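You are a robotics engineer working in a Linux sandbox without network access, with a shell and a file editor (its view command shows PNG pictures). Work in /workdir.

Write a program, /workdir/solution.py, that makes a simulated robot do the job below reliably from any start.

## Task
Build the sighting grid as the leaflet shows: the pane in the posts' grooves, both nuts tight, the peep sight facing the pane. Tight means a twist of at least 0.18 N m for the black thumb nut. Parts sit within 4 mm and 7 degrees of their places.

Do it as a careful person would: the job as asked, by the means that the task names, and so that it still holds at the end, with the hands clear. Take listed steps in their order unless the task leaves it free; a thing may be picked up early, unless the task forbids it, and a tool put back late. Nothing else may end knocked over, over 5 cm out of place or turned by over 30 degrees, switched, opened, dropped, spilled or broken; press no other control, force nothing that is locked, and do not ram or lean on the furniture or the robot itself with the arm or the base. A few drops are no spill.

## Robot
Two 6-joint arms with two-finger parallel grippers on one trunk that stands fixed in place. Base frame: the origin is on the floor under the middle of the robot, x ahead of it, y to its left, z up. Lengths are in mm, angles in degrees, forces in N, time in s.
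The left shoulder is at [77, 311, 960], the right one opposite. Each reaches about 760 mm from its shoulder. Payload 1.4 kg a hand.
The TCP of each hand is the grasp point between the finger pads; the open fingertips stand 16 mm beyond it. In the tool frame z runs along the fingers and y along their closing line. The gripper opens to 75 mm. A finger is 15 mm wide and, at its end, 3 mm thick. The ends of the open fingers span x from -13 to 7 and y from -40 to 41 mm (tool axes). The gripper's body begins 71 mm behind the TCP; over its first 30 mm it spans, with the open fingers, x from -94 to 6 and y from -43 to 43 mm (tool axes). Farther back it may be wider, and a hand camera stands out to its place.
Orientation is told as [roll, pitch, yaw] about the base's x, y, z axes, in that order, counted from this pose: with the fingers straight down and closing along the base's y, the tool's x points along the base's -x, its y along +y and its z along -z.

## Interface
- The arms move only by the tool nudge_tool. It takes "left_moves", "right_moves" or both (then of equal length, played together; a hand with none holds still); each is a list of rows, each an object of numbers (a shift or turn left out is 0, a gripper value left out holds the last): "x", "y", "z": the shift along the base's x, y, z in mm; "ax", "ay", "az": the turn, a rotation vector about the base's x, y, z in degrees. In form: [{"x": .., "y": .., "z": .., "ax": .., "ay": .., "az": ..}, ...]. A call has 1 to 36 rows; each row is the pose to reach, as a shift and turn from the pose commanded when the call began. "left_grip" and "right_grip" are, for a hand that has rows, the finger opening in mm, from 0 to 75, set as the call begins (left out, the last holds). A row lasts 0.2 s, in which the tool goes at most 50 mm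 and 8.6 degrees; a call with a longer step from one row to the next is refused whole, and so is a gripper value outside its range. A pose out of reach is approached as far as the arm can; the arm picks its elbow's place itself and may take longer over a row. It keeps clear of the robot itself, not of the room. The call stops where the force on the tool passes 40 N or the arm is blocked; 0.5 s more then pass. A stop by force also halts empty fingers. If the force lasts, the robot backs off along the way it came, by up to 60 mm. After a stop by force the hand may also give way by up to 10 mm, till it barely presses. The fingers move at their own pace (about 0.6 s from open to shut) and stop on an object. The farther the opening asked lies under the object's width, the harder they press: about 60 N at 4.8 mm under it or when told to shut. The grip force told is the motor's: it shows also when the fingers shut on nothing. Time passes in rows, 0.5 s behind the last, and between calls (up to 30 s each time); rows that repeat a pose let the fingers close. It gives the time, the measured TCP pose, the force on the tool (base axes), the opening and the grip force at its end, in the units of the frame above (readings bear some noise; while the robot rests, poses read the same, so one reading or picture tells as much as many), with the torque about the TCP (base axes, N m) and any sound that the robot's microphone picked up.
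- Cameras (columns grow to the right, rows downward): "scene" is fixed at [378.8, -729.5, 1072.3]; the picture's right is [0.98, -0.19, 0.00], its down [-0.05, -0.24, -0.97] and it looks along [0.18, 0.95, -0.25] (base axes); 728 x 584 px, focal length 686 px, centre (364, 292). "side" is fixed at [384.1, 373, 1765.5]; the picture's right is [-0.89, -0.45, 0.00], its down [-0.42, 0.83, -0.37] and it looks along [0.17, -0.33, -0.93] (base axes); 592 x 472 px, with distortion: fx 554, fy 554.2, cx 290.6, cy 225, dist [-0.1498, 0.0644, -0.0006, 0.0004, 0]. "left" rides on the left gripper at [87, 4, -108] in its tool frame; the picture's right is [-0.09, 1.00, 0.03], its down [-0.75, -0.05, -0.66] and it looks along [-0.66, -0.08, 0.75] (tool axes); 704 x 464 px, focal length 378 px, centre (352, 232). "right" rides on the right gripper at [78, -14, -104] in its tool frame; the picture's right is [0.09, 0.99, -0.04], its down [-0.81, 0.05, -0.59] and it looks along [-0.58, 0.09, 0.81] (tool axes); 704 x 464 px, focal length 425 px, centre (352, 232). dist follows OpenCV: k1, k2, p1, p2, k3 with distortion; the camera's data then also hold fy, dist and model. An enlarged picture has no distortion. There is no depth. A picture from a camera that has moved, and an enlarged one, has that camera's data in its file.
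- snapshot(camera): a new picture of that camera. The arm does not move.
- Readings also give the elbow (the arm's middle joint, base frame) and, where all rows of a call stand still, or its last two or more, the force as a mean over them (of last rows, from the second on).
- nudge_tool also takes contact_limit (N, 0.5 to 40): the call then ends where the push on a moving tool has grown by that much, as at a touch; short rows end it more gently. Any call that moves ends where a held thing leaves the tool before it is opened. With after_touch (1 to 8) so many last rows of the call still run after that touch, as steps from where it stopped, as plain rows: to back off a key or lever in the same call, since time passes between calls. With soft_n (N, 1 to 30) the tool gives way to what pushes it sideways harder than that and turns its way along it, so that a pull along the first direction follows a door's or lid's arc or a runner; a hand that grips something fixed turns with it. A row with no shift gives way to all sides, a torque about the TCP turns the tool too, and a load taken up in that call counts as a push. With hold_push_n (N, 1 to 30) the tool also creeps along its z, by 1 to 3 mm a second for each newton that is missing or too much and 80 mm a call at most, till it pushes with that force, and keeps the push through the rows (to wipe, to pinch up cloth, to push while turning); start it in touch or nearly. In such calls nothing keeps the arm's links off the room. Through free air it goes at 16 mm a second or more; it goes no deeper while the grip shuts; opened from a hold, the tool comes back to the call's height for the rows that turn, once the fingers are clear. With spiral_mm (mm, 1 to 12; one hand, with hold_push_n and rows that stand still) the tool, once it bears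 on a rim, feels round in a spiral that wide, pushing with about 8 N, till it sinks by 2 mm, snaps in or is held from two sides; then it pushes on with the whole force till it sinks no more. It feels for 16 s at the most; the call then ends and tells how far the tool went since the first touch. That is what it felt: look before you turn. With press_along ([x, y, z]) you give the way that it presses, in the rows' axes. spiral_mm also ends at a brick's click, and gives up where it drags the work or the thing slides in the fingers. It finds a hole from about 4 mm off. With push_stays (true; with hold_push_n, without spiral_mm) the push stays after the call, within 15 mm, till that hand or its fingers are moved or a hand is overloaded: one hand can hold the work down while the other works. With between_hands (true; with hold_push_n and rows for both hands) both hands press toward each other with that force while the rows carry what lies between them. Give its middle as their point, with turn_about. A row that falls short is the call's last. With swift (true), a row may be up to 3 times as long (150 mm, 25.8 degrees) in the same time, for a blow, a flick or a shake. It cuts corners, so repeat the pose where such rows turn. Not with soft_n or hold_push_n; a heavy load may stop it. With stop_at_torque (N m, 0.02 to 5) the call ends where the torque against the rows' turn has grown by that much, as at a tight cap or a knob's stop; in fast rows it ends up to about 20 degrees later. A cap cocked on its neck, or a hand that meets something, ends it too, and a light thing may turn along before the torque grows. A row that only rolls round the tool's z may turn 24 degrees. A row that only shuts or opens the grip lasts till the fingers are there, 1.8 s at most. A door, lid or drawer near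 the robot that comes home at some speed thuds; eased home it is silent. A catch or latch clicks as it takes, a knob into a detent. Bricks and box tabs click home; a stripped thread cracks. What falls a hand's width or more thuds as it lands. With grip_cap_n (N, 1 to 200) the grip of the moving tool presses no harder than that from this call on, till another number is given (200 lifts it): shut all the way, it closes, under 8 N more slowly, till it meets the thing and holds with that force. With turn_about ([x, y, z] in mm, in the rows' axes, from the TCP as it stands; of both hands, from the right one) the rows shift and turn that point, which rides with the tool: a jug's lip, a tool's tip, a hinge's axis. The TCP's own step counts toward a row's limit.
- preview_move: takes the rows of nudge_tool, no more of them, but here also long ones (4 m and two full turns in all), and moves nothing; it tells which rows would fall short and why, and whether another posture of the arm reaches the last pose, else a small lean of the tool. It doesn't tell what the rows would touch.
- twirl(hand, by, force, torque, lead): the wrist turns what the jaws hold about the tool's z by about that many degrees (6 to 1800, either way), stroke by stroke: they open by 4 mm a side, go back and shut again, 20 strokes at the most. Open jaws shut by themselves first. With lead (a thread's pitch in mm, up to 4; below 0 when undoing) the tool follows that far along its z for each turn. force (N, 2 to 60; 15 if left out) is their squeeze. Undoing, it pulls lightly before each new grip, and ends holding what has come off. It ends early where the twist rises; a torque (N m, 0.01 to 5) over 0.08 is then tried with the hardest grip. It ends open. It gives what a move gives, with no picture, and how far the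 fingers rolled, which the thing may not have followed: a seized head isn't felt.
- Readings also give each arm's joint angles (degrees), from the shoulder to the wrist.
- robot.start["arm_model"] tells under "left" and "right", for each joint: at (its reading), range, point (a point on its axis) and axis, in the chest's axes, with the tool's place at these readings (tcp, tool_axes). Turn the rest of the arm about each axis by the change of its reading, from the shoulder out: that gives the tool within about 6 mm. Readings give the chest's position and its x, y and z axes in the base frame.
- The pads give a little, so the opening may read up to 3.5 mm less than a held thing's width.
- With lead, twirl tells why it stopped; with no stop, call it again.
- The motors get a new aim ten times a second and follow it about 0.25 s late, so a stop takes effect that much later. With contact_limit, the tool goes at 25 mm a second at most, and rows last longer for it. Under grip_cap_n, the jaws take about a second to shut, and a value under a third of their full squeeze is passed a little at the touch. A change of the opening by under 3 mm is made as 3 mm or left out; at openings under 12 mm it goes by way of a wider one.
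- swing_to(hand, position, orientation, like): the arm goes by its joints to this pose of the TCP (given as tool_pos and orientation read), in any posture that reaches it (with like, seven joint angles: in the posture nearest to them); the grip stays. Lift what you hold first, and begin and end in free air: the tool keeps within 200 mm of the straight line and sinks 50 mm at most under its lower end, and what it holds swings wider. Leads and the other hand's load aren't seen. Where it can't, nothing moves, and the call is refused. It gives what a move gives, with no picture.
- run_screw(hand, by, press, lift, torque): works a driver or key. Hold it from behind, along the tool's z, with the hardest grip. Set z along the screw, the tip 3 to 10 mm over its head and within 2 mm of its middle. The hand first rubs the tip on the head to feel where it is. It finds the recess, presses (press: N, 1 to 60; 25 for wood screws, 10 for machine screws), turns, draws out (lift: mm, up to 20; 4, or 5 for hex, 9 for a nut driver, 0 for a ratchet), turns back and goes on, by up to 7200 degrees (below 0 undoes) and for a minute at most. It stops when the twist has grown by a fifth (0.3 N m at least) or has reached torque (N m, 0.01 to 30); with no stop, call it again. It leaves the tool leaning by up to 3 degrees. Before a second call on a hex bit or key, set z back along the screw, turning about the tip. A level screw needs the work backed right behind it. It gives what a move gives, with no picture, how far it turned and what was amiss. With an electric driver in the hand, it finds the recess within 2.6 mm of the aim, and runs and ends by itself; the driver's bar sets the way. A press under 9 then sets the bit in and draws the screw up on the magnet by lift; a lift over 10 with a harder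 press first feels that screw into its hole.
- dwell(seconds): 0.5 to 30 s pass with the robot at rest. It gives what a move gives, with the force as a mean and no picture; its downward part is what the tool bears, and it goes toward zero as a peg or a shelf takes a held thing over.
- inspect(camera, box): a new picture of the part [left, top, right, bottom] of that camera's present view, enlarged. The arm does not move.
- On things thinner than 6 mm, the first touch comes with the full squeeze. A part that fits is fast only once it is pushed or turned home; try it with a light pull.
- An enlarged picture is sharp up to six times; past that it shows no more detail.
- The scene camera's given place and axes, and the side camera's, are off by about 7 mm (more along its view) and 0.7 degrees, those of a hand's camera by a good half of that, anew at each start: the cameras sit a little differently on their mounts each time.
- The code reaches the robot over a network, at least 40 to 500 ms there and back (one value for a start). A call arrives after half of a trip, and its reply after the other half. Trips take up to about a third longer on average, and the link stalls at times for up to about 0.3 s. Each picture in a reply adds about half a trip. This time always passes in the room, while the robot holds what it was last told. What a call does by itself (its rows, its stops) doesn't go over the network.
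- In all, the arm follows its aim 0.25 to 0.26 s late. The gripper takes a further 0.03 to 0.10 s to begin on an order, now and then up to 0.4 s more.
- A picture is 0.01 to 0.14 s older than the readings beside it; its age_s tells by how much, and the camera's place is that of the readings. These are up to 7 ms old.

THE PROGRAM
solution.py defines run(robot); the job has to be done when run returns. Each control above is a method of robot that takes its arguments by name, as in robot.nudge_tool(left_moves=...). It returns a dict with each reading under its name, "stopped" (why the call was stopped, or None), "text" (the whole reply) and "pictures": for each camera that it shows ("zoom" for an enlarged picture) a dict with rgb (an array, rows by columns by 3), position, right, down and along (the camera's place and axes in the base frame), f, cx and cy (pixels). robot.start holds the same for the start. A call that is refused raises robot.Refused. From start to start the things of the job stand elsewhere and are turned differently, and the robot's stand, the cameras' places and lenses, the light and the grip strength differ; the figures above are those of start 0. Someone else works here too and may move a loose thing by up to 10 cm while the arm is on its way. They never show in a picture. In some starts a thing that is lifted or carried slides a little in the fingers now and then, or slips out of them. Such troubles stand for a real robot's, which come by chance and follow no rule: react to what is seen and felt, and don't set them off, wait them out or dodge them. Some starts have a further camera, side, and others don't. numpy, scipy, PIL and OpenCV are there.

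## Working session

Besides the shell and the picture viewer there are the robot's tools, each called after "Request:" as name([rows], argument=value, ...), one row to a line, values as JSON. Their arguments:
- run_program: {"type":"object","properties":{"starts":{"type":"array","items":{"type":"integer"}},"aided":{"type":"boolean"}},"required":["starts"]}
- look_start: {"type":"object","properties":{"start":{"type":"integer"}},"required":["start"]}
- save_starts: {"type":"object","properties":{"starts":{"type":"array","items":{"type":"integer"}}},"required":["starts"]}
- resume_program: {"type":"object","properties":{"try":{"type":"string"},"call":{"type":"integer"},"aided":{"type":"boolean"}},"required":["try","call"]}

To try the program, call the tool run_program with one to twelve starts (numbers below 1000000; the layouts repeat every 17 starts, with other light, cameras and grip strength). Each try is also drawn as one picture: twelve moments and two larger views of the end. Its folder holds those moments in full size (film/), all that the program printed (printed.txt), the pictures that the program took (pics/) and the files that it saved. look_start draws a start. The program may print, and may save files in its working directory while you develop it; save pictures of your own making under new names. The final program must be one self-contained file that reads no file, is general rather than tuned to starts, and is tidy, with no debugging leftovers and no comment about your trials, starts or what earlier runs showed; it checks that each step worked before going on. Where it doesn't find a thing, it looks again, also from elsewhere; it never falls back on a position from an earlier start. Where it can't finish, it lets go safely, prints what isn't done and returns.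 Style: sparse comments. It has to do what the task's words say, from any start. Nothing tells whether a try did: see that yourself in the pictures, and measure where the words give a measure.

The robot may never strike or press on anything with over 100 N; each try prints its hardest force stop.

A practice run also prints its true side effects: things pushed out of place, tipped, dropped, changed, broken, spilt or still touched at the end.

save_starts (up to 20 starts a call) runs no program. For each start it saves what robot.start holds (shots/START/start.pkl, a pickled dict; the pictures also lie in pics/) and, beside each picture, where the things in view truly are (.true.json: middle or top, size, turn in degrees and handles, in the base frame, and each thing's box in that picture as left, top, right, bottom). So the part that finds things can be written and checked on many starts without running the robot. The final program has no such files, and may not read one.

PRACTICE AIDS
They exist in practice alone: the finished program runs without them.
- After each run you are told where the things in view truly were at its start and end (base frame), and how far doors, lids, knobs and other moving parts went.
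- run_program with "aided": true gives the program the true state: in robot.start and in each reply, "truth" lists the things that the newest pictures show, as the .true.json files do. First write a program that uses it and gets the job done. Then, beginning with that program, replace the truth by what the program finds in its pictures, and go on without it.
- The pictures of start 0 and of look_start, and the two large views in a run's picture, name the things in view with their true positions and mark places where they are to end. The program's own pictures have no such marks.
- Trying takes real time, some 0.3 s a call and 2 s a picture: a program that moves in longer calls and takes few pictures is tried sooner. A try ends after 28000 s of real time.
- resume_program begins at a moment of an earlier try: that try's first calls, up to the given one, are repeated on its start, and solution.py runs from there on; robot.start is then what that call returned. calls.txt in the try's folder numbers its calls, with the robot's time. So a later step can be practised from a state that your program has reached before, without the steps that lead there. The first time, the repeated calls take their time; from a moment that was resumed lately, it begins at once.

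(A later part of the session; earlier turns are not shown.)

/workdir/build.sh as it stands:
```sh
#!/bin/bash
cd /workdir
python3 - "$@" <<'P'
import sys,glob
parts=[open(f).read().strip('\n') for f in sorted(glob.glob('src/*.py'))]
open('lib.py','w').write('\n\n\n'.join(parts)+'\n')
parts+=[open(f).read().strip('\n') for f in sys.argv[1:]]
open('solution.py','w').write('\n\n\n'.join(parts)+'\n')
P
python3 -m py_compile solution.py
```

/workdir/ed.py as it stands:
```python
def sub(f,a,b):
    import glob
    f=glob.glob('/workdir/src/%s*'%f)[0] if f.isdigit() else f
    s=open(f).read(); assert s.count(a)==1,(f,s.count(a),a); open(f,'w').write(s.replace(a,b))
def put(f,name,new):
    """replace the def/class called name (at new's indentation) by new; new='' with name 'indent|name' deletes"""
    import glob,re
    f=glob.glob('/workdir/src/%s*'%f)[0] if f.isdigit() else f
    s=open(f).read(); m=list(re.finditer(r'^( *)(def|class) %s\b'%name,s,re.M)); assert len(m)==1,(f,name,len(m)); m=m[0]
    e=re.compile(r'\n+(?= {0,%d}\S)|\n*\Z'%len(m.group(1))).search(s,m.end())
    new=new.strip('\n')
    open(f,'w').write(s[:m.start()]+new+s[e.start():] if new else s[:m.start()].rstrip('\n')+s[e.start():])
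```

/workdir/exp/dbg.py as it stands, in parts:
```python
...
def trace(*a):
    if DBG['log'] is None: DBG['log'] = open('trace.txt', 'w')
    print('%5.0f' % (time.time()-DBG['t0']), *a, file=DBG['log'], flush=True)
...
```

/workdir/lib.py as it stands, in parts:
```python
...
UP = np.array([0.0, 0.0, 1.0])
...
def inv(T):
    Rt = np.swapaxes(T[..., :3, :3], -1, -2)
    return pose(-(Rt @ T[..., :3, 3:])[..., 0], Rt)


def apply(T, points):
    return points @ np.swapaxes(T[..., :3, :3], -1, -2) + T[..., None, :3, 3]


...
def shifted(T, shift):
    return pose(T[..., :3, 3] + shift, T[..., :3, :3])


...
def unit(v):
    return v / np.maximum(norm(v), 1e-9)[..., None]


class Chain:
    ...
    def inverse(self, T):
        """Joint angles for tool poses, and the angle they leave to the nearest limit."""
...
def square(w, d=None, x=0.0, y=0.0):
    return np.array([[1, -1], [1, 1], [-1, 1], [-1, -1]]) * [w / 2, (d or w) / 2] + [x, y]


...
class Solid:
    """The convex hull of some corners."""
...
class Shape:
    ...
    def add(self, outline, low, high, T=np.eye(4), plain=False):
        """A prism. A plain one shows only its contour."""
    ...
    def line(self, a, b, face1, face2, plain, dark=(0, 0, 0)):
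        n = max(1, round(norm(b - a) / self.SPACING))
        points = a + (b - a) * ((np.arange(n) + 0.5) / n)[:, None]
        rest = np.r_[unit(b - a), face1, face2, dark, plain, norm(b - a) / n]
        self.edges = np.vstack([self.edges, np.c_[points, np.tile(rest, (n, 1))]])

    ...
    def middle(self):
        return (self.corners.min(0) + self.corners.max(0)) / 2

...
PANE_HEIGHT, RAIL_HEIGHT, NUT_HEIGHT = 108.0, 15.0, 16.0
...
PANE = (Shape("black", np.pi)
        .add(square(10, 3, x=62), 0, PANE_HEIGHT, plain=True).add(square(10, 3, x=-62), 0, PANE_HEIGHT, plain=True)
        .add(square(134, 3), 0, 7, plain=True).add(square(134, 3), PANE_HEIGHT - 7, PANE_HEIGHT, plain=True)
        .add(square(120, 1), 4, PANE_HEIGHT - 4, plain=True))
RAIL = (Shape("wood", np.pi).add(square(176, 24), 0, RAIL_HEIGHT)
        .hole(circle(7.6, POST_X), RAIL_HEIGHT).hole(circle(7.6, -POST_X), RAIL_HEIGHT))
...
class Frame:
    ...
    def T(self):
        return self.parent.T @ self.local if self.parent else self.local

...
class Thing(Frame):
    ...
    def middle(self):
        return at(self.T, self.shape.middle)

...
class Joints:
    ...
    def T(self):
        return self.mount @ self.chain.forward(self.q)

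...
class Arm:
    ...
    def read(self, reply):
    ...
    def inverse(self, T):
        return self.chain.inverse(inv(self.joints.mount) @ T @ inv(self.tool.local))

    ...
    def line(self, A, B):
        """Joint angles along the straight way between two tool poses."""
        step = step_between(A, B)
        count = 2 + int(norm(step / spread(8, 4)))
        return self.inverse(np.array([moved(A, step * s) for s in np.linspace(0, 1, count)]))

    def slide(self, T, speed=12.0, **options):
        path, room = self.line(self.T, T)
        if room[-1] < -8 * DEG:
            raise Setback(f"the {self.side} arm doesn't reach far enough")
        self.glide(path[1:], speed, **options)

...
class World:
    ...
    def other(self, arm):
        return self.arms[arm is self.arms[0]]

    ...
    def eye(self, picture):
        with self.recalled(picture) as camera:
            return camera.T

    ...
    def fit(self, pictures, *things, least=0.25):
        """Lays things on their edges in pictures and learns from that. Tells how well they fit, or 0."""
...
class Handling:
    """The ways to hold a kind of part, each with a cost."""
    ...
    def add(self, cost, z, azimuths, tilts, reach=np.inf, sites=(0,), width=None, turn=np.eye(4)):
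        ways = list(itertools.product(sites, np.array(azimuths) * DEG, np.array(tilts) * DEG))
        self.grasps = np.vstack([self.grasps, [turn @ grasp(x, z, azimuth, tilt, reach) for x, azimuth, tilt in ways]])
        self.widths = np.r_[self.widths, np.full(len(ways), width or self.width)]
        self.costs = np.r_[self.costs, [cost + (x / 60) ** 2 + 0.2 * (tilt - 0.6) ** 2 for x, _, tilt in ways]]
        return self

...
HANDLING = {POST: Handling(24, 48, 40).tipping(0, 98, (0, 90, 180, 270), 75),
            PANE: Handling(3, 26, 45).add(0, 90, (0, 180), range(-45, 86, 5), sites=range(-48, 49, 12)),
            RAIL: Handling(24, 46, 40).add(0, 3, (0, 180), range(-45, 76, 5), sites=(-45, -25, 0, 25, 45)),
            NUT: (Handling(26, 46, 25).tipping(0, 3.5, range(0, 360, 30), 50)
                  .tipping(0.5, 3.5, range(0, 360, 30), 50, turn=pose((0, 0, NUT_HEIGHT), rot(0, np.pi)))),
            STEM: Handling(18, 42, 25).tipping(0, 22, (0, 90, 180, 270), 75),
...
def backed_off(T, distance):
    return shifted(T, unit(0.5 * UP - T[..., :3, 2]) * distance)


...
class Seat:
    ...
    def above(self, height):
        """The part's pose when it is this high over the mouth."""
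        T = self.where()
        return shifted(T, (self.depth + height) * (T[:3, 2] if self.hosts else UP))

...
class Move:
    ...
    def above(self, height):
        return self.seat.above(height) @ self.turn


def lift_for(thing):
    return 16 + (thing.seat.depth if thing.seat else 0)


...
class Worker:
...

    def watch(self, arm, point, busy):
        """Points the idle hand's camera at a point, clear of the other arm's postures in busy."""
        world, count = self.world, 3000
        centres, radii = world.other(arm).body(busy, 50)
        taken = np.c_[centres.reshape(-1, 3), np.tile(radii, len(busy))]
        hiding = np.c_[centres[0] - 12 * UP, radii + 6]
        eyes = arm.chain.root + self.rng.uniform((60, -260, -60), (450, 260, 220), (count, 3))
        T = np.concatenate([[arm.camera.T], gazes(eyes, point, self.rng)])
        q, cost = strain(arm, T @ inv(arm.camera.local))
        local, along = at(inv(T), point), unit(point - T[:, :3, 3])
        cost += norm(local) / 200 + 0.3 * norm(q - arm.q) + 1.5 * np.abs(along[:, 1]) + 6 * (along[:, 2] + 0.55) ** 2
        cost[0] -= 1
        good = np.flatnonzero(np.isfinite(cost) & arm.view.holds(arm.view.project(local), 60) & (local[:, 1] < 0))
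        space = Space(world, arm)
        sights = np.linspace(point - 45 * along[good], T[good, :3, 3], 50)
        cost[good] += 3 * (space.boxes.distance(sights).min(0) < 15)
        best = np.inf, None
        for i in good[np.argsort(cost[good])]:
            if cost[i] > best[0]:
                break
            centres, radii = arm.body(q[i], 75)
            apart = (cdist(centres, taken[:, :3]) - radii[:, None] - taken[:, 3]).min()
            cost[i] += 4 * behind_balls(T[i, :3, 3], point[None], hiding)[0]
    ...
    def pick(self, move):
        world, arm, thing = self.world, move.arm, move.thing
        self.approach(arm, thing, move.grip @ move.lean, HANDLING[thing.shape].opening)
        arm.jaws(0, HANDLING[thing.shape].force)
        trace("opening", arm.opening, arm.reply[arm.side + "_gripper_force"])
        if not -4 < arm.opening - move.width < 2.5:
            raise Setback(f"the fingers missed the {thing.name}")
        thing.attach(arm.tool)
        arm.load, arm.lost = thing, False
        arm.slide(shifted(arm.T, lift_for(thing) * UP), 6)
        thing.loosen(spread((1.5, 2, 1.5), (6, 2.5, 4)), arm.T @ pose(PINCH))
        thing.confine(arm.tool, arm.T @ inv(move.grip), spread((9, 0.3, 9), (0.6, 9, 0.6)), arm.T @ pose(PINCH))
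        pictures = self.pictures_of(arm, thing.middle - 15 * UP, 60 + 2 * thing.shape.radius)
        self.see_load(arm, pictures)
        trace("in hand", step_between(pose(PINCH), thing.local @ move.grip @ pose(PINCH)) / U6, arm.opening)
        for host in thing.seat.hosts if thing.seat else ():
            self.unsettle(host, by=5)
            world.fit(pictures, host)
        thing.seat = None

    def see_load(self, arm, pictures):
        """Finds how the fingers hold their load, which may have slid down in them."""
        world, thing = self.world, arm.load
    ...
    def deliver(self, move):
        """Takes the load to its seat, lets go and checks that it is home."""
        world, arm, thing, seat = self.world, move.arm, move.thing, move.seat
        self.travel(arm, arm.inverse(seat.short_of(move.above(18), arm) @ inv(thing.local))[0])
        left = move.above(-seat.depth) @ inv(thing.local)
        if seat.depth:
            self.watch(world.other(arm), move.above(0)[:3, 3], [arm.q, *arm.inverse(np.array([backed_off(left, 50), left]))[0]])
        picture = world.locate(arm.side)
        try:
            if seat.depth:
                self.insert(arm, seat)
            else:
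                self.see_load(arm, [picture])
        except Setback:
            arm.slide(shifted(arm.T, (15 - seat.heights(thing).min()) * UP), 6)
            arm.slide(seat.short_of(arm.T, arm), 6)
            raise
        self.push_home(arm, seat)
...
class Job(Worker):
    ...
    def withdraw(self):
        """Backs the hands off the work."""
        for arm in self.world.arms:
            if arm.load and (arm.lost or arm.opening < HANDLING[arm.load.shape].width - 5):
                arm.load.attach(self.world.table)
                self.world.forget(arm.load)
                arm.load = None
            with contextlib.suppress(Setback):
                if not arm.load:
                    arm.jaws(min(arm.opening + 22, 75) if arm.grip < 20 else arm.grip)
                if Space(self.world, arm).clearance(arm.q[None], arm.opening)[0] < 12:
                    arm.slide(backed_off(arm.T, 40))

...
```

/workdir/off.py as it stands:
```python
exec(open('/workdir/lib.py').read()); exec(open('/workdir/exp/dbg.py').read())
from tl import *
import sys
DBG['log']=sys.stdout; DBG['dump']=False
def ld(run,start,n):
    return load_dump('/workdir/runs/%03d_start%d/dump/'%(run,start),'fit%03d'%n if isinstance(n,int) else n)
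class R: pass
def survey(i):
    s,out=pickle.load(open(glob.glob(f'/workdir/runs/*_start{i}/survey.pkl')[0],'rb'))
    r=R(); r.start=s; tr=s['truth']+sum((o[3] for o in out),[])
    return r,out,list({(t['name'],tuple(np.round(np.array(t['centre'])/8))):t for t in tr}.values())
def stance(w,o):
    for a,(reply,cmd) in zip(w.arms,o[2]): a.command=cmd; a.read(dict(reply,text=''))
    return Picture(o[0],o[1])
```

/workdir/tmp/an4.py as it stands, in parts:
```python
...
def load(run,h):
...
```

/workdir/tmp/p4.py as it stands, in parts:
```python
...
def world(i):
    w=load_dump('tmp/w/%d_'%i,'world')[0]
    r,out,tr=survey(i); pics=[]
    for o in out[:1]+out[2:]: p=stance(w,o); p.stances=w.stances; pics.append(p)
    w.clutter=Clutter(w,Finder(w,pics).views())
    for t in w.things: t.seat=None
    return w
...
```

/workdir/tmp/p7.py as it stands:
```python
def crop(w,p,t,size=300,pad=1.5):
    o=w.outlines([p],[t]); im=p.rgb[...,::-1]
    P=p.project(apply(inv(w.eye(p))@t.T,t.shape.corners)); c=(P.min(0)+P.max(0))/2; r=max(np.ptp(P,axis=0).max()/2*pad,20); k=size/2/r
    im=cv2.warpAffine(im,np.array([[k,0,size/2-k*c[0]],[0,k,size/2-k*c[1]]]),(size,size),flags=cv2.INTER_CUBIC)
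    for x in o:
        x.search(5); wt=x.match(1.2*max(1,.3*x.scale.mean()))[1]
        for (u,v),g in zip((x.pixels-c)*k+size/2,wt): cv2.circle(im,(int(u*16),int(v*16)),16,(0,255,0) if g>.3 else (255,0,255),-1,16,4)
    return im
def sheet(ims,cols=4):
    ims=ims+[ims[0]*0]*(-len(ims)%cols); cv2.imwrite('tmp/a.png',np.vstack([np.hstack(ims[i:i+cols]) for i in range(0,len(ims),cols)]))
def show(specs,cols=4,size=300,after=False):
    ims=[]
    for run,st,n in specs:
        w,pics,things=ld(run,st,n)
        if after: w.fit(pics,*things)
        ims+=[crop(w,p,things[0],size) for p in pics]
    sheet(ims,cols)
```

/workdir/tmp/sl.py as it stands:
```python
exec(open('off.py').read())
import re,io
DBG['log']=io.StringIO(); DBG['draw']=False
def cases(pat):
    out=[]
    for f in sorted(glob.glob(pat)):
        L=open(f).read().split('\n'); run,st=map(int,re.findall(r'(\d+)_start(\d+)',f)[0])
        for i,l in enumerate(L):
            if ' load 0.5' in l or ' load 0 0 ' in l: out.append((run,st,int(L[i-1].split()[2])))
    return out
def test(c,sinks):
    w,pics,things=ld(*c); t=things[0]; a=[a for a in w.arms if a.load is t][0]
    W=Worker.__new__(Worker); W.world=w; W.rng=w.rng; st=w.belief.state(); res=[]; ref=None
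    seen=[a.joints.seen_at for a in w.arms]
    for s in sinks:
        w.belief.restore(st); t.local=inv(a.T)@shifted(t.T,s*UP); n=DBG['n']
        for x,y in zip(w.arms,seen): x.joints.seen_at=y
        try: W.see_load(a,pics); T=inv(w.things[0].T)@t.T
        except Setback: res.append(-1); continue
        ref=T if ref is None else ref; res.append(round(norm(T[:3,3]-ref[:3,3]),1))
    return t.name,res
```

```bash
cd /workdir && python3 - <<'E'
from ed import *
put('20','add','''    def add(self, outline, low, high, T=np.eye(4), plain=False, dark=False):
        """A prism. A plain one shows only its contour, and a dark one is darker than what lies behind it."""
        rings = [apply(T, np.c_[outline, np.full(len(outline), z)]) for z in (low, high)]
        corners = np.vstack(rings)
        self.boxes.append((corners.min(0), corners.max(0)))
        self.solids.append(Solid(corners))
        sides = unit(np.cross(np.roll(rings[0], -1, 0) - rings[0], rings[1] - rings[0]))
        for i in range(len(outline)):
            j = (i + 1) % len(outline)
            edges = [(rings[0][i], rings[0][j], -T[:3, 2], plain), (rings[1][i], rings[1][j], T[:3, 2], plain)]
            if np.cross(sides[i], sides[j]) @ T[:3, 2] > 0:
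                edges.append((rings[0][j], rings[1][j], sides[j], plain or len(outline) > 12))
            for a, b, face, faint in edges:
                self.line(a, b, sides[i], face, faint, dark * -(sides[i] + face))
        return self
''')
sub('25','''        .add(square(10, 3, x=62), 0, PANE_HEIGHT, plain=True).add(square(10, 3, x=-62), 0, PANE_HEIGHT, plain=True)
        .add(square(134, 3), 0, 7, plain=True).add(square(134, 3), PANE_HEIGHT - 7, PANE_HEIGHT, plain=True)
        .add(square(120, 1), 4, PANE_HEIGHT - 4, plain=True))
''','''        .add(square(8.7, 3, x=62.65), 0, PANE_HEIGHT, plain=True, dark=True)
        .add(square(8.7, 3, x=-62.65), 0, PANE_HEIGHT, plain=True, dark=True)
        .add(square(132, 3), 0, 6.6, plain=True, dark=True)
        .add(square(132, 3), PANE_HEIGHT - 6.6, PANE_HEIGHT, plain=True, dark=True)
        .add(square(100, 1), 15, PANE_HEIGHT - 15, plain=True))
''')
E
sed -n 1,140p src/65_search.py
```

```text
AREA = np.array([[150, -620], [870, 620]])


def ground(area, step, z):
    return np.mgrid[area[0][0]:area[1][0]:step, area[0][1]:area[1][1]:step, z:z + 0.5][..., 0].transpose(1, 2, 0)


class View:
    """The colours of a picture, judged against the green of the table, to be looked up for points in the room."""

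    STEP = 3

    def __init__(self, world, picture):
        self.picture, self.eye, self.maps = picture, world.eye(picture), {}
        with world.recalled(picture):
            solids, round_ones = world.blockers(picture.camera)
        solids += [(thing.shape, thing.T, 1.0) for thing in world.things]
        self.open = 1 - cv2.dilate(self.cover(solids, round_ones), np.ones((5, 5)))
        r, g, b = cv2.split(np.log(cv2.GaussianBlur(np.float32(picture.rgb), (0, 0), 1) + 6))
        tones = np.dstack([r - g, g - b, g, self.open])
        table = self.sample(tones, ground([[280, -620], [620, 620]], 8, world.table.place[2]))
        table = table[table[..., 3] > 0] if table[..., 3].sum() > 100 else tones.reshape(-1, 4)
        self.tones = np.float16(tones - np.median(table[table[:, 0] <= np.percentile(table[:, 0], 45)], 0))[..., :3]
        self.glare = picture.rgb.min(2) > 225

    def cover(self, solids, round_ones=np.zeros((0, 4))):
        rays = self.picture.rays(self.STEP)
        covered = hidden(self.eye[:3, 3], apply(self.eye, 3000 * rays.reshape(-1, 3)), solids, round_ones)
        width, height = self.picture.size
        return np.float32(covered).reshape(rays.shape[:2]).repeat(self.STEP, 0).repeat(self.STEP, 1)[:height, :width]

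    def sample(self, image, points):
        """The image at the points, and 0 for those out of view."""
        local = apply(np.float32(inv(self.eye)), np.float32(points).reshape(-1, 3))
        scale = np.float32(self.picture.f) / np.maximum(local[:, 2], 1e-3)
        u, v = (np.clip(local[:, k] * scale + np.float32(self.picture.centre[k] + 0.5), 0, image.shape[1 - k] - 1).astype(int)
                for k in (0, 1))
        image[[0, -1]] = image[:, [0, -1]] = 0
        return image[v, u].reshape(points.shape[:-1] + image.shape[2:])

    def colour(self, name):
        """How much each pixel has a colour. Whatever isn't green has a little of all the others."""
        red, yellow, light = cv2.split(np.float32(self.tones))
        margins = {"green": (0.11 + 0.45 * np.maximum(yellow, 0) - red, 0.32 - yellow, (light + 1.5) / 4, 0.5 - self.glare),
                   "white": (0.08 - yellow, (light + 0.6) / 4),
                   "black": (-0.04 - yellow, (-0.1 - light) / 4),
                   "wood": (yellow + 0.3 * red - 0.1, (light + 1.3) / 4),
                   "brass": (yellow - 0.2, yellow - 0.8 * red)}
        green, own = (np.clip(0.5 + np.minimum.reduce(margins[key]) / 0.08, 0, 1) for key in ("green", name))
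        return green if name == "green" else (1 - green) * (0.35 + 0.65 * own)

    def shows(self, colour, points):
        """For each point, how much it shows a colour and whether it is seen at all, both from 0 to 10."""
        if colour not in self.maps:
            self.maps[colour] = np.uint8(np.dstack([self.colour(colour) * self.open, self.open]) * 10 + 0.5)
        return self.sample(self.maps[colour], points)


def share(views, colour, points):
    """For each set of points, the share of those seen that have a colour."""
    total = sum(view.shows(colour, points) for view in views).mean(-2)
    return total[..., 0] / (total[..., 1] + 1.2 * np.sqrt(len(views)))


def suits(views, shape, T):
    """How well the colours in and round a part suit poses that differ only by a shift."""
    low, high = (extreme(shape.corners @ T[0, :3, :3].T, axis=0) for extreme in (np.min, np.max))
    score = share(views, shape.colour, apply(T, shape.core))
    good = score > 0.38
    level = np.sort(np.argsort(np.abs(T[0, 2, :3]))[:2])
    corners = square(*np.ptp(shape.corners, axis=0)[level] + 8 + 0.7 * min(high[2] - low[2], 30)) @ np.eye(3)[level]
    around = apply(T[good], shape.middle + np.linspace(corners, np.roll(corners, 1, 0), 7)[1:].reshape(-1, 3))
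    for part, berth in shape.berths:
        score[good] += share(views, part.colour, apply(T[good] @ berth, part.core)) / len(shape.berths)
    score[good] *= 0.15 + share(views, "green", around)
    return score * good


def guesses(views, shape, floor, area=AREA, taken=None):
    """Places on the table whose colours suit a part, best first, each with its score and its likeliest poses."""
    step = np.clip(np.sort(np.ptp(shape.corners, axis=0))[1] / 5, 4, 14)
    spots = ground(area, step, floor).reshape(-1, 3)
    if taken:
        spots = spots[taken.distance(spots + 10 * UP) > 5]
    likely = share(views, shape.colour, spots[:, None] + np.outer((8, 18), UP))
    spots = spots[np.argsort(-likely)[:np.clip((likely > 0.33).sum(), 1, 6000)]]
    places, turns = [], [upright(0, 0, 0, np.arange(0, period or 0.1, min(1.3 * step / shape.radius, np.pi / 8))) @ rest
                         for rest, period in shape.rests]
    scores = [np.stack([suits(views, shape, pose(spots) @ turn) for turn in each], 1) for each in turns]
    best = np.hstack(scores).max(1)
    while best.max() > 0.2 and len(places) < 14:
        near = np.flatnonzero(norm(spots - spots[best.argmax()]) < max(25, 0.5 * shape.radius))
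        counts = [2] * 3 if shape.radius > 50 else [8, 4, 4]
        places.append((best.max(), [pose(spots[near[score[near, k].argmax()]]) @ each[k]
                                    for score, each, count in zip(scores, turns, counts)
                                    for k in np.argsort(-score[near].max(0))[:count]]))
        best[near] = 0
    return places


class Finder:
    """Finds things in a set of wide pictures."""

    def __init__(self, world, pictures):
        self.world, self.pictures = world, pictures

    def views(self):
        return [View(self.world, picture) for picture in self.pictures]

    def register(self):
        """Fits the cameras' poses to all things that are known."""
        world = self.world
        for picture in sorted(self.pictures, key=lambda p: -sum(map(len, world.outlines([p], world.resting)))):
            with world.recalled(picture):
                world.fit([picture], *world.resting, least=0.3)
        world.fit(self.pictures, *world.resting)

    def confirms(self, thing):
        """Whether a thing is in a hand, or is seen where it is believed to be."""
        world = self.world
        if thing not in world.resting:
            return thing in world.things
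        score = world.agreement(self.pictures, thing)
        trace("confirm", thing.name, round(score, 2))
        return score > 0.27

    def start_afresh(self, state):
        """Counts the pictures just once, from the belief before them and the things' present places."""
        world = self.world
        places = [(thing, thing.parent, thing.local) for thing in world.resting]
        world.belief.restore(state)
        for thing, parent, local in places:
            on_table = parent is world.table
            world.put(thing, parent.T @ local, spread((1.5, 1.5, 0.25), (0, 0, 60 / thing.shape.radius)) if on_table else spread((0.7, 0.7, 0.4), (1, 1, 2)), parent)
        self.register()

    def first(self, thing):
        """Finds a large thing picture by picture, while the cameras' poses are still rough."""
        world, start = self.world, self.world.belief.state()
        seen = [(score, poses[0], view) for view in self.views()
```

```bash
cd /workdir && sed -i 's/square(132, 3)/square(134, 3)/g' src/25_parts.py && ./build.sh exp/dbg.py; export OMP_NUM_THREADS=1 OPENBLAS_NUM_THREADS=1
cat >> tmp/sl.py <<'E'
def batch(k,name,n=2):
    C=[c for c in cases('runs/03[68]_start*/trace.txt') if not (c[:2]==(38,14) and 154<c[2]<200) and 'fit %d %s'%(c[2],name) in open('runs/%03d_start%d/trace.txt'%c[:2]).read()][k::n]
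    bad=0
    for c in C:
        n,r=test(c,(0,4,8,15,25))
        if max(r)>1.5 or min(r)<0: print(c,n,np.array(r)); bad+=1
    print(len(C),bad)
E
for k in 0 1; do (cat tmp/sl.py; echo "batch($k,'pane')") | python3 - > tmp/o$k.txt 2>&1 & done; wait; cat tmp/o[01].txt
```

```text
(36, 15, 124) pane [0.  1.9 0.  1.8 1.9]
(36, 16, 145) pane [ 0.   5.3  6.4 15.3  5.8]
(36, 16, 151) pane [ 0.   5.5  7.  15.7  6.1]
(38, 14, 146) pane [ 0.   0.   0.   0.  24.1]
(38, 3, 145) pane [0.  0.  7.  0.1 0.1]
45 5
(36, 16, 142) pane [ 0.   5.4  6.4 14.8  6.2]
(36, 16, 148) pane [ 0.   5.5  6.9  7.1 15.7]
(36, 16, 154) pane [ 0.   4.9  6.7 15.4  6.5]
(38, 0, 181) pane [0.  1.6 0.4 1.6 1.6]
(38, 12, 111) pane [0.  0.1 1.6 1.6 1.6]
(38, 2, 160) pane [ 0.   0.1  0.  15.7 22.8]
(38, 3, 125) pane [0.  0.  2.3 0.  0. ]
(38, 6, 125) pane [ 0.   0.1  4.3 14.8  0.1]
45 8
```

```bash
cd /workdir && export OMP_NUM_THREADS=1 OPENBLAS_NUM_THREADS=1; (cat tmp/sl.py tmp/p7.py; echo "
DBG['log']=sys.stdout
test((36,16,145),(0,15)); test((38,2,160),(0,15)); test((38,3,145),(0,8));test((38,6,125),(0,15))
ims=[]
for c in [(36,16,145),(38,2,160),(38,6,125)]:
    w,pics,things=ld(*c); w.fit(pics,*things)
    for p in pics:
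        im=p.rgb[...,::-1].copy()
        for o in w.outlines([p],things):
            for u,v in o.pixels: cv2.circle(im,(int(u),int(v)),2,(255,0,255),-1)
        ims.append(cv2.resize(im,(340,240),interpolation=cv2.INTER_AREA))
    ims+=[ims[0]*0]*(-len(ims)%5)
sheet(ims,5)") | python3 - | cut -c1-150
```

```text
    0   fit 1 pane ri:175/0.25 sc:161/0.38 si:120/0.33 le:266/0.45 le:204/0.50 [-0.4 -1.  -0.2 -0.3  0.2 -0.1]
    0  load 0 0 0.44
    0   fit 2 pane ri:176/0.13 sc:157/0.51 si:120/0.36 le:263/0.34 le:204/0.52 [-0.5 -1.2 -0.3 -0.3  0.3 -0.1]
    0  load 0 0.25 0.41
    0   fit 3 pane ri:171/0.26 sc:162/0.39 si:122/0.31 le:265/0.28 le:208/0.53 [-0.5 -1.3  2.6 -0.3  0.2 -0.1]
    1  load 3 0.15 0.38
    1   fit 4 pane ri:193/0.08 sc:183/0.84 si:118/0.06 le:261/0.55 le:149/0.35 [-1.  -1.9  0.1 -0.7  0.3 -0. ]
    1  load 0 0 0.43
    1   fit 5 pane ri:198/0.05 sc:207/0.08 si:122/0.24 le:261/0.56 le:156/0.36 [-0.2  1.  -0.8  1.2 -0.6 -0.5]
    1  load 0 0.25 0.28
    1   fit 6 pane ri:186/0.12 sc:179/0.81 si:117/0.10 le:262/0.60 le:174/0.53 [-2.1 -5.  -7.5 -1.5  0.6  0.1]
    1  load 3 0.15 0.42
    1   fit 7 pane le:181/0.10 sc:370/0.45 si:288/0.17 ri:206/0.46 ri:138/0.85 [ 0.1 -0.1  0.2  0.  -0.  -0.1]
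    1  load 0 0 0.39
    1   fit 8 pane le:181/0.10 sc:368/0.43 si:287/0.17 ri:204/0.47 ri:138/0.83 [ 0.1 -0.1  0.2  0.  -0.  -0.1]
    1  load 0 0.25 0.37
    1   fit 9 pane le:187/0.12 sc:359/0.05 si:285/0.00 ri:208/0.51 ri:139/0.94 [ 0.1  8.8  1.9  2.1 -0.  -0.1]
    1  load 3 0.15 0.21
    1   fit 10 pane le:165/0.10 sc:338/0.01 si:301/0.00 ri:198/0.27 ri:137/0.95 [ 0.1 12.   3.   4.  -0.  -0. ]
    2  load 11 0.15 0.1
    2   fit 11 pane le:195/0.09 sc:361/0.23 si:278/0.03 ri:208/0.18 ri:146/0.86 [-0.1  1.  -0.   0.5  0.   0. ]
    2  load 0 0 0.24
    2   fit 12 pane le:193/0.09 sc:361/0.14 si:276/0.03 ri:207/0.20 ri:148/0.88 [-0.   2.3 -0.7  0.8  0.  -0. ]
    2  load 0 0.25 0.2
    2   fit 13 pane le:198/0.09 sc:360/0.04 si:279/0.00 ri:209/0.21 ri:148/0.93 [ 0.  11.7  0.2  5.9 -0.  -0.1]
    2  load 3 0.15 0.15
    2   fit 14 pane le:184/0.12 sc:368/0.44 si:289/0.17 ri:204/0.49 ri:136/0.87 [ 0.1 -0.1 -3.8  0.1 -0.  -0.1]
    2  load 11 0.15 0.3
    2   fit 15 pane le:183/0.10 sc:365/0.41 si:286/0.16 ri:205/0.21 ri:136/0.87 [ 0.  -0.1  5.3  0.   0.1 -0.1]
    2  load 20 0.15 0.28
    2   fit 16 pane le:165/0.11 sc:335/0.03 si:309/0.00 ri:199/0.26 ri:135/0.94 [ 0.2 11.6  3.6  3.7 -0.1 -0. ]
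    2  load 29 0.15 0.11
    3   fit 17 pane le:207/0.47 sc:237/0.16 si:231/0.29 ri:334/0.39 ri:306/0.45 [ 0.2  0.2  0.2  0.  -0.1 -0. ]
    3  load 0 0 0.39
    3   fit 18 pane le:209/0.48 sc:235/0.16 si:233/0.30 ri:331/0.38 ri:307/0.42 [ 0.2  0.2  0.2 -0.  -0.1 -0. ]
    3  load 0 0.25 0.36
    3   fit 19 pane le:209/0.44 sc:236/0.16 si:236/0.31 ri:331/0.37 ri:308/0.44 [ 0.2  0.1  3.2 -0.  -0.1 -0. ]
    3  load 3 0.15 0.31
    3   fit 20 pane le:192/0.12 sc:224/0.07 si:248/0.10 ri:312/0.28 ri:287/0.45 [-0.1  1.1 -0.3  0.1 -0.1 -0. ]
    3  load 11 0.15 0.14
    3   fit 21 pane le:210/0.40 sc:252/0.16 si:233/0.01 ri:342/0.46 ri:334/0.44 [ 0.4 -0.6 -0.8 -0.2 -0.2  0. ]
    3  load 0 0 0.36
    3   fit 22 pane le:211/0.33 sc:250/0.25 si:232/0.06 ri:342/0.33 ri:325/0.32 [-0.1 -1.4 -2.1 -0.5 -0.3  0.6]
    3  load 0 0.25 0.26
    3   fit 23 pane le:224/0.10 sc:260/0.10 si:234/0.02 ri:291/0.33 ri:283/0.23 [-1.2  1.7  3.7  1.   0.1  0.8]
    3  load 3 0.15 0.14
    3   fit 24 pane le:209/0.35 sc:241/0.20 si:236/0.14 ri:334/0.33 ri:304/0.38 [-0.1 -0.8  2.5 -0.4 -0.3  0.5]
    3  load 11 0.15 0.23
    4   fit 25 pane le:193/0.13 sc:217/0.08 si:247/0.09 ri:315/0.22 ri:286/0.40 [-0.2  1.8  0.5  0.5 -0.  -0.2]
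    4  load 20 0.15 0.14
    4   fit 26 pane le:189/0.09 sc:218/0.12 si:251/0.11 ri:295/0.24 ri:231/0.40 [-1.   0.9  6.8  0.2 -0.1  0.8]
    4  load 29 0.15 0.13
    4   fit 27 pane ri:202/0.30 sc:334/0.40 si:197/0.49 [ 0.5  0.5  0.4  0.2 -0.2  0.1]
    4  load 0 0 0.43
    4   fit 28 pane ri:203/0.34 sc:337/0.28 si:199/0.46 [ 1.8 -1.3 -0.3 -0.9 -0.7  0.2]
    4  load 0 0.25 0.37
    4   fit 29 pane ri:219/0.12 sc:351/0.00 si:197/0.05 [0. 0. 0. 0. 0. 0.]
    4  load 3 0.15 0.03
    4   fit 30 pane ri:202/0.34 sc:321/0.15 si:202/0.45 [ 1.5 -0.2  0.2  1.  -0.3 -0.1]
    4  load 0 0 0.33
    4   fit 31 pane ri:203/0.51 sc:323/0.00 si:201/0.48 [ 1.9 -1.4 -1.   0.2 -0.1 -0. ]
    4  load 0 0.25 0.33
    4   fit 32 pane ri:205/0.52 sc:326/0.00 si:201/0.49 [ 1.9 -1.4  1.9  0.2 -0.2 -0. ]
    4  load 3 0.15 0.27
    5   fit 33 pane ri:200/0.33 sc:327/0.02 si:197/0.51 [ 0.8  1.1  2.6  0.9 -0.2  0. ]
    5  load 11 0.15 0.14
    5   fit 34 pane ri:201/0.30 sc:332/0.32 si:194/0.51 [-0.4  2.   5.7  1.   0.2  0.1]
    5  load 20 0.15 0.29
    5   fit 35 pane ri:214/0.06 sc:333/0.27 si:140/0.45 [ 0.5  1.  -0.9  0.5 -0.   0. ]
    5  load 29 0.15 0.18
    5   fit 36 pane ri:175/0.26 sc:161/0.37 si:121/0.40 le:262/0.45 le:196/0.48 [-0.2 -0.5 -0.1 -0.1  0.1 -0.1]
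    5   fit 37 pane le:181/0.11 sc:370/0.40 si:287/0.18 ri:205/0.22 ri:138/0.84 [ 0.  -0.1  0.3 -0.   0.  -0.1]
    5   fit 38 pane ri:202/0.29 sc:333/0.33 si:194/0.44 [ 0.4  0.8  0.4  0.3 -0.1  0.1]
```

View /workdir/tmp/a.png

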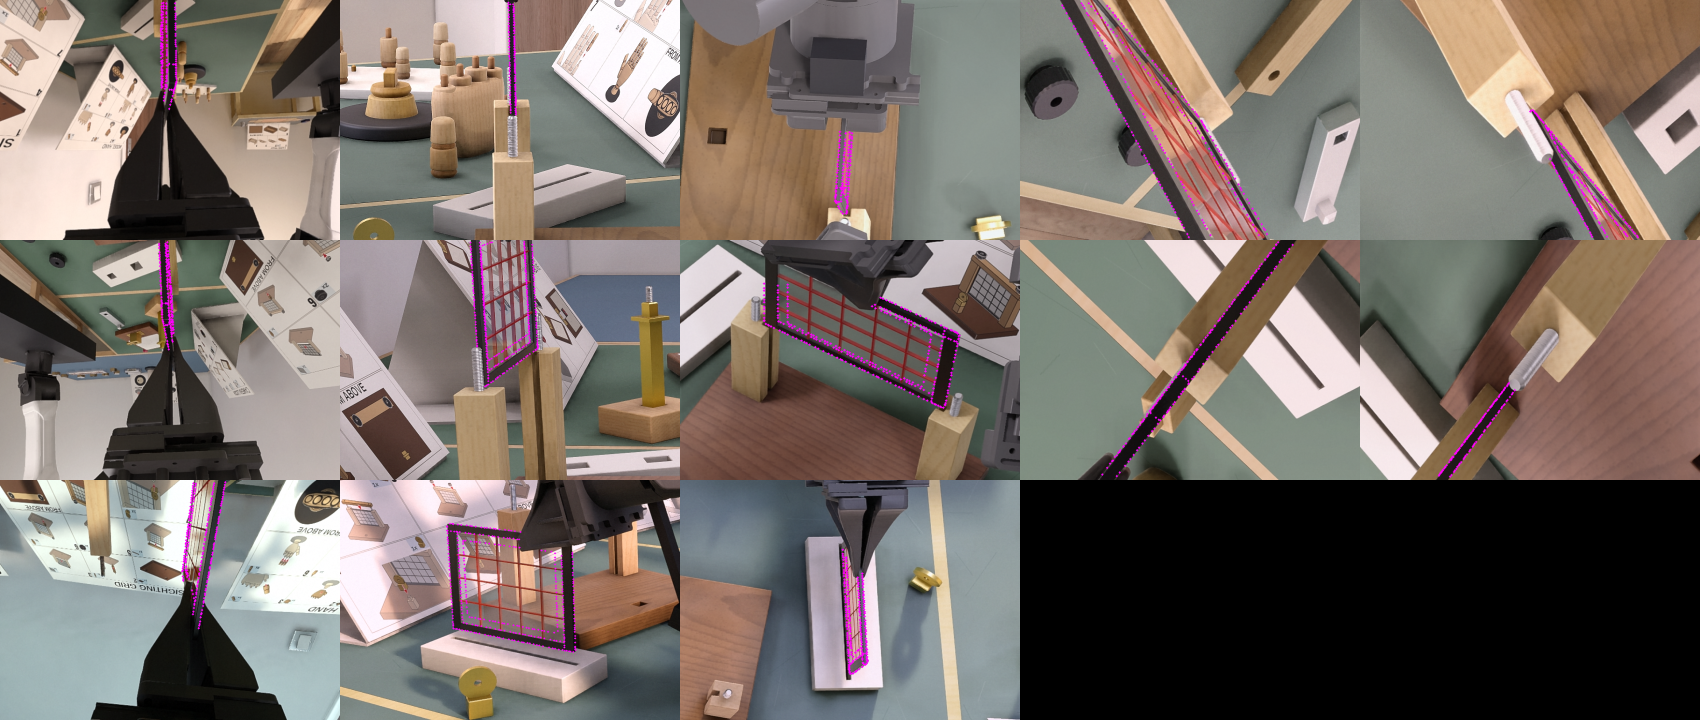

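```bash
cd /workdir && python3 - <<'E'
from ed import *
sub('25','''        .add(square(134, 3), PANE_HEIGHT - 6.6, PANE_HEIGHT, plain=True, dark=True)
        .add(square(100, 1), 15, PANE_HEIGHT - 15, plain=True))
''','''        .add(square(134, 3), PANE_HEIGHT - 6.6, PANE_HEIGHT, plain=True, dark=True)
        .fill(np.array(list(itertools.product((-52, 52), (-0.5, 0.5), (13, PANE_HEIGHT - 13))))))
''')
sub('20','''        corners = np.vstack(rings)
        self.boxes.append((corners.min(0), corners.max(0)))
        self.solids.append(Solid(corners))
''','')
sub('20','''                self.line(a, b, sides[i], face, faint, dark * -(sides[i] + face))
        return self
''','''                self.line(a, b, sides[i], face, faint, dark * -(sides[i] + face))
        return self.fill(np.vstack(rings))

    def fill(self, corners):
        """Takes up the room between some corners."""
        self.boxes.append((corners.min(0), corners.max(0)))
        self.solids.append(Solid(corners))
        return self
''')
sub('80','''    def watch(self, arm, point, busy):
        """Points the idle hand's camera at a point, clear of the other arm's postures in busy."""''','''    def watch(self, arm, point, busy, face=None):
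        """Points the idle hand's camera at a point, clear of the other arm's postures in busy and not grazing a face."""''')
sub('80','''        cost[0] -= 1
''','''        cost[0] -= 1
        if face is not None:
            cost += 7 * np.maximum(0.55 - np.abs(along @ face), 0)
''')
sub('80','''        left = move.above(-seat.depth) @ inv(thing.local)
        if seat.depth:
            self.watch(world.other(arm), move.above(0)[:3, 3], [arm.q, *arm.inverse(np.array([backed_off(left, 50), left]))[0]])
''','''        if seat.depth:
            mouth, lowest = move.above(0), move.above(-seat.depth) @ inv(thing.local)
            busy = [arm.q, *arm.inverse(np.array([backed_off(lowest, 50), lowest]))[0]]
            self.watch(world.other(arm), mouth[:3, 3], busy, mouth[:3, 1] if thing.shape is PANE else None)
''')
sub('80','''        arm.slide(shifted(arm.T, lift_for(thing) * UP), 6)
''','''        clear = thing.middle[2] + lift_for(thing)
        arm.slide(shifted(arm.T, lift_for(thing) * UP), 6)
''')
sub('80','''            world.fit(pictures, host)
        thing.seat = None
''','''            world.fit(pictures, host)
        thing.seat = None
        if thing.middle[2] < clear - 7:
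            arm.slide(shifted(arm.T, (clear - thing.middle[2]) * UP), 6)
''')
sub('90','arm.opening < HANDLING[arm.load.shape].width - 5','arm.opening < 0.4 * HANDLING[arm.load.shape].width')
sub('70','''            PANE: Handling(3, 26, 45).add(0, 90, (0, 180), range(-45, 86, 5), sites=range(-48, 49, 12)),''','''            PANE: (Handling(3, 26, 45).add(0, 74, (0, 180), range(-45, 86, 5), sites=range(-48, 49, 12))
                   .add(0.7, 90, (0, 180), range(-45, 86, 5), sites=range(-48, 49, 12))),''')
E
grep -n 'watch(' src/*.py; ./build.sh exp/dbg.py; export OMP_NUM_THREADS=1 OPENBLAS_NUM_THREADS=1
for k in 0 1; do (cat tmp/sl.py; echo "batch($k,'pane')") | python3 - > tmp/o$k.txt 2>&1 & done; wait; cat tmp/o[01].txt; cat tmp/p5.py; sed -n 140,222p src/65_search.py
```

```text
src/80_work.py:33:    def watch(self, arm, point, busy, face=None):
src/80_work.py:241:            self.watch(world.other(arm), mouth[:3, 3], busy, mouth[:3, 1] if thing.shape is PANE else None)
(36, 15, 124) pane [0.  2.3 2.4 2.3 2.3]
(36, 16, 139) pane [0.  1.  7.  0.6 0.6]
(36, 16, 145) pane [0.  5.3 6.3 5.6 7.3]
(36, 16, 151) pane [0.  1.8 6.8 6.7 6.5]
(38, 14, 146) pane [ 0.   0.1  0.1  0.  24.7]
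(38, 3, 145) pane [0.  0.  6.8 0.  6.1]
45 6
(36, 16, 142) pane [0.  1.2 6.4 6.5 6.8]
(36, 16, 148) pane [0.  5.4 6.7 6.6 6.6]
(36, 16, 154) pane [0.  6.8 7.2 6.1 7. ]
(36, 8, 154) pane [0.  0.  2.5 0.  0.8]
(38, 0, 181) pane [0.  1.8 1.8 1.7 1.7]
(38, 14, 207) pane [ 0.   0.4  0.1  0.1 30.5]
(38, 6, 125) pane [0.  0.2 3.3 3.7 3.7]
45 7
from off import *
DBG['draw']=False; DBG['log']=open('/dev/null','w')
def job_of(i,fresh=False):
    f='tmp/w/%d_'%i
    if fresh or not os.path.exists(f+'job'):
        r,out,tr=survey(i); J=Job(r); w=J.world; w.robot=None; DBG['truth']=tr
        for a in w.arms: a.robot=None; w.fit([a.view],*a.fingers.values())
        def tour(v):
            pics=[]
            for o in out: p=stance(w,o); p.stances=w.stances; pics.append(p)
            return pics
        J.tour=tour; J.survey(); del J.tour; print(i,len(w.things),truth_check(w))
        DBG['dir']=f; DBG['robot']=None
        with open(f+'job','wb') as h: Dump(h).dump((w,J))
    return load_dump(f,'job')[1]
def sim(J):
    w=J.world; out=[]; J.tows=collections.Counter(); J.homes=getattr(J,"homes",{})
    def carry(m):
        Q=m.above(-m.seat.depth); T=Q@m.grip
        out.append('%s%s %.1f%s%d%s'%(m.thing.name[:4],'' if m.seat.hosts and 'wrong' not in m.seat.name and 'place' not in m.seat.name else '>',m.cost,m.arm.side[0],np.arctan2(-T[2,0],-T[2,2])/DEG+.5,'L' if m.lean[1,1]<1 else ''))
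        w.put(m.thing,Q,np.zeros(6),m.seat.holder); m.thing.seat=m.seat if m.seat.hosts else None
    def run(s): out.append('S%s%d/%d'%(s.arm.side[0],np.arccos(-s.grasps[0][2,2])/DEG+.5,len(s.grasps)*5))
    def tow(s): out.append('TOW%s%s%s%d'%(s.arm.side[0],s.hook[:2,3].round(),s.poses[-1][:2,3].round(),yaw_of(s.poses[-1])/DEG)); w.put(s.thing,s.poses[-1],np.zeros(6))
    J.carry=carry; Screwing.run=run; Towing.run=tow
    try:
        while J.pending() and len(out)<20: J.advance(J.pending())
    except Setback as e: out.append('***'+str(e))
    return ' '.join(out)
        seen = [(score, poses[0], view) for view in self.views()
                for score, poses in guesses([view], thing.shape, world.table.place[2])[:2]]
        seen.sort(key=lambda guess: -guess[0])

        def near(T):
            return [i for i, (_, B, _) in enumerate(seen)
                    if norm(B[:3, 3] - T[:3, 3]) < 110 and abs(wrap(yaw_of(B) - yaw_of(T), np.pi)) < 0.3]

        while seen:
            group = max((near(T) for _, T, _ in seen), key=lambda group: sum(seen[i][0] ** 3 for i in group))
            world.put(thing, seen[group[0]][1], spread((100, 100, 0), (0, 0, 30)))
            for _, T, view in (seen[i] for i in group[:8]):
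                before = world.belief.state()
                with world.recalled(view.picture) as camera:
                    T = camera.T @ inv(view.eye) @ T
                    thing.confine(camera, T @ upright(0, 0, 0, np.pi * (T[:3, 0] @ thing.T[:3, 0] < 0)), spread(15, (20, 20, 8)))
                    if world.fit([view.picture], thing) < 0.4:
                        world.belief.restore(before)
            if world.turn_right(self.pictures, thing, 2) > 1:
                self.register()
                return True
            world.belief.restore(start)
            seen = [guess for i, guess in enumerate(seen) if i not in group]
        return False

    def places(self, thing, area=AREA):
        """Where on the table a thing may be."""
        world = self.world
        world.forget(thing)
        taken = Boxes([(other.T, *box) for other in world.things for box in other.shape.boxes])
        return guesses(self.views(), thing.shape, world.table.place[2], area, taken)

    def find(self, thing, area=AREA):
        """Looks for a thing that lies on the table."""
        world, turn = self.world, min(400 / thing.shape.radius, 12)
        for _, poses in self.places(thing, area)[:10]:
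            if world.choose(self.pictures, thing, poses, spread((5, 5, 0), (0, 0, turn)), 0.38, 0.55):
                return True
        return False

    def among(self, thing, seats):
        """Looks for a part in the seats where it may stand."""
        deviation = spread(1, (2, 2, 8 if thing.shape is POST else 2))
        for seat in seats:
            poses = [seat.where()] + [thing.T] * (seat is thing.seat)
            if self.world.choose(self.pictures, thing, poses, deviation, 0.3, 1, seat.holder):
                thing.seat = seat
                return True
        return False


class Clutter:
    """What else stands on the table: columns that rise as long as no view shows the table through them."""

    CELL = 8.0

    def __init__(self, world, views):
        self.floor = world.table.place[2]
        cells = ground(AREA, self.CELL, self.floor)[:, :, None] + np.outer(np.arange(44) * self.CELL, UP)
        green, other = np.zeros((2,) + cells.shape[:3], np.uint8)
        for view in views:
            table = view.colour("green")
            seen = view.sample(np.uint8(np.dstack([cv2.erode(table, np.ones((5, 5))) > 0.5, (table < 0.5) * view.open])), cells)
            green += seen[..., 0]
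            other += seen[..., 1]
        on_table = np.maximum.accumulate(ndimage.maximum_filter1d(green[..., 0] > other[..., 0], 15, 1))
        on_table = ndimage.minimum_filter1d(on_table, 3, 0)
        self.room = ndimage.distance_transform_edt(np.pad(on_table & (green[..., 0] >= other[..., 0]), 1))[1:-1, 1:-1] * self.CELL
        solid = np.minimum.accumulate((other > 8 * green)[..., 1:], 2) & on_table[..., None]
        solid &= solid[..., 2:3]
        # Wide things that show no top are the leaflets, which lean back.
        leaning = ndimage.binary_opening(solid[..., 24], np.ones((7, 1)))
        leaning = ndimage.binary_dilation(leaning, np.ones((3, 1)), 6, solid[..., 0])
        solid &= np.arange(solid.shape[2]) < np.where(leaning, 1.75 * np.cumsum(leaning, 0) - 1.5, np.inf)[..., None]
        self.gap = np.float32(ndimage.distance_transform_edt(~np.dstack([solid[..., :1], solid])) - 0.3) * self.CELL

    def room_at(self, points):
        """How far it is from points on the table to its edge or to anything that isn't its green top."""
        return ndimage.map_coordinates(self.room, (points[:, :2] - AREA[0]).T / self.CELL, order=1)

    def distance(self, points):
        index = (points.reshape(-1, 3) - (*AREA[0], self.floor)).T / self.CELL
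        return ndimage.map_coordinates(self.gap, index, order=1, cval=100).reshape(points.shape[:-1])
```

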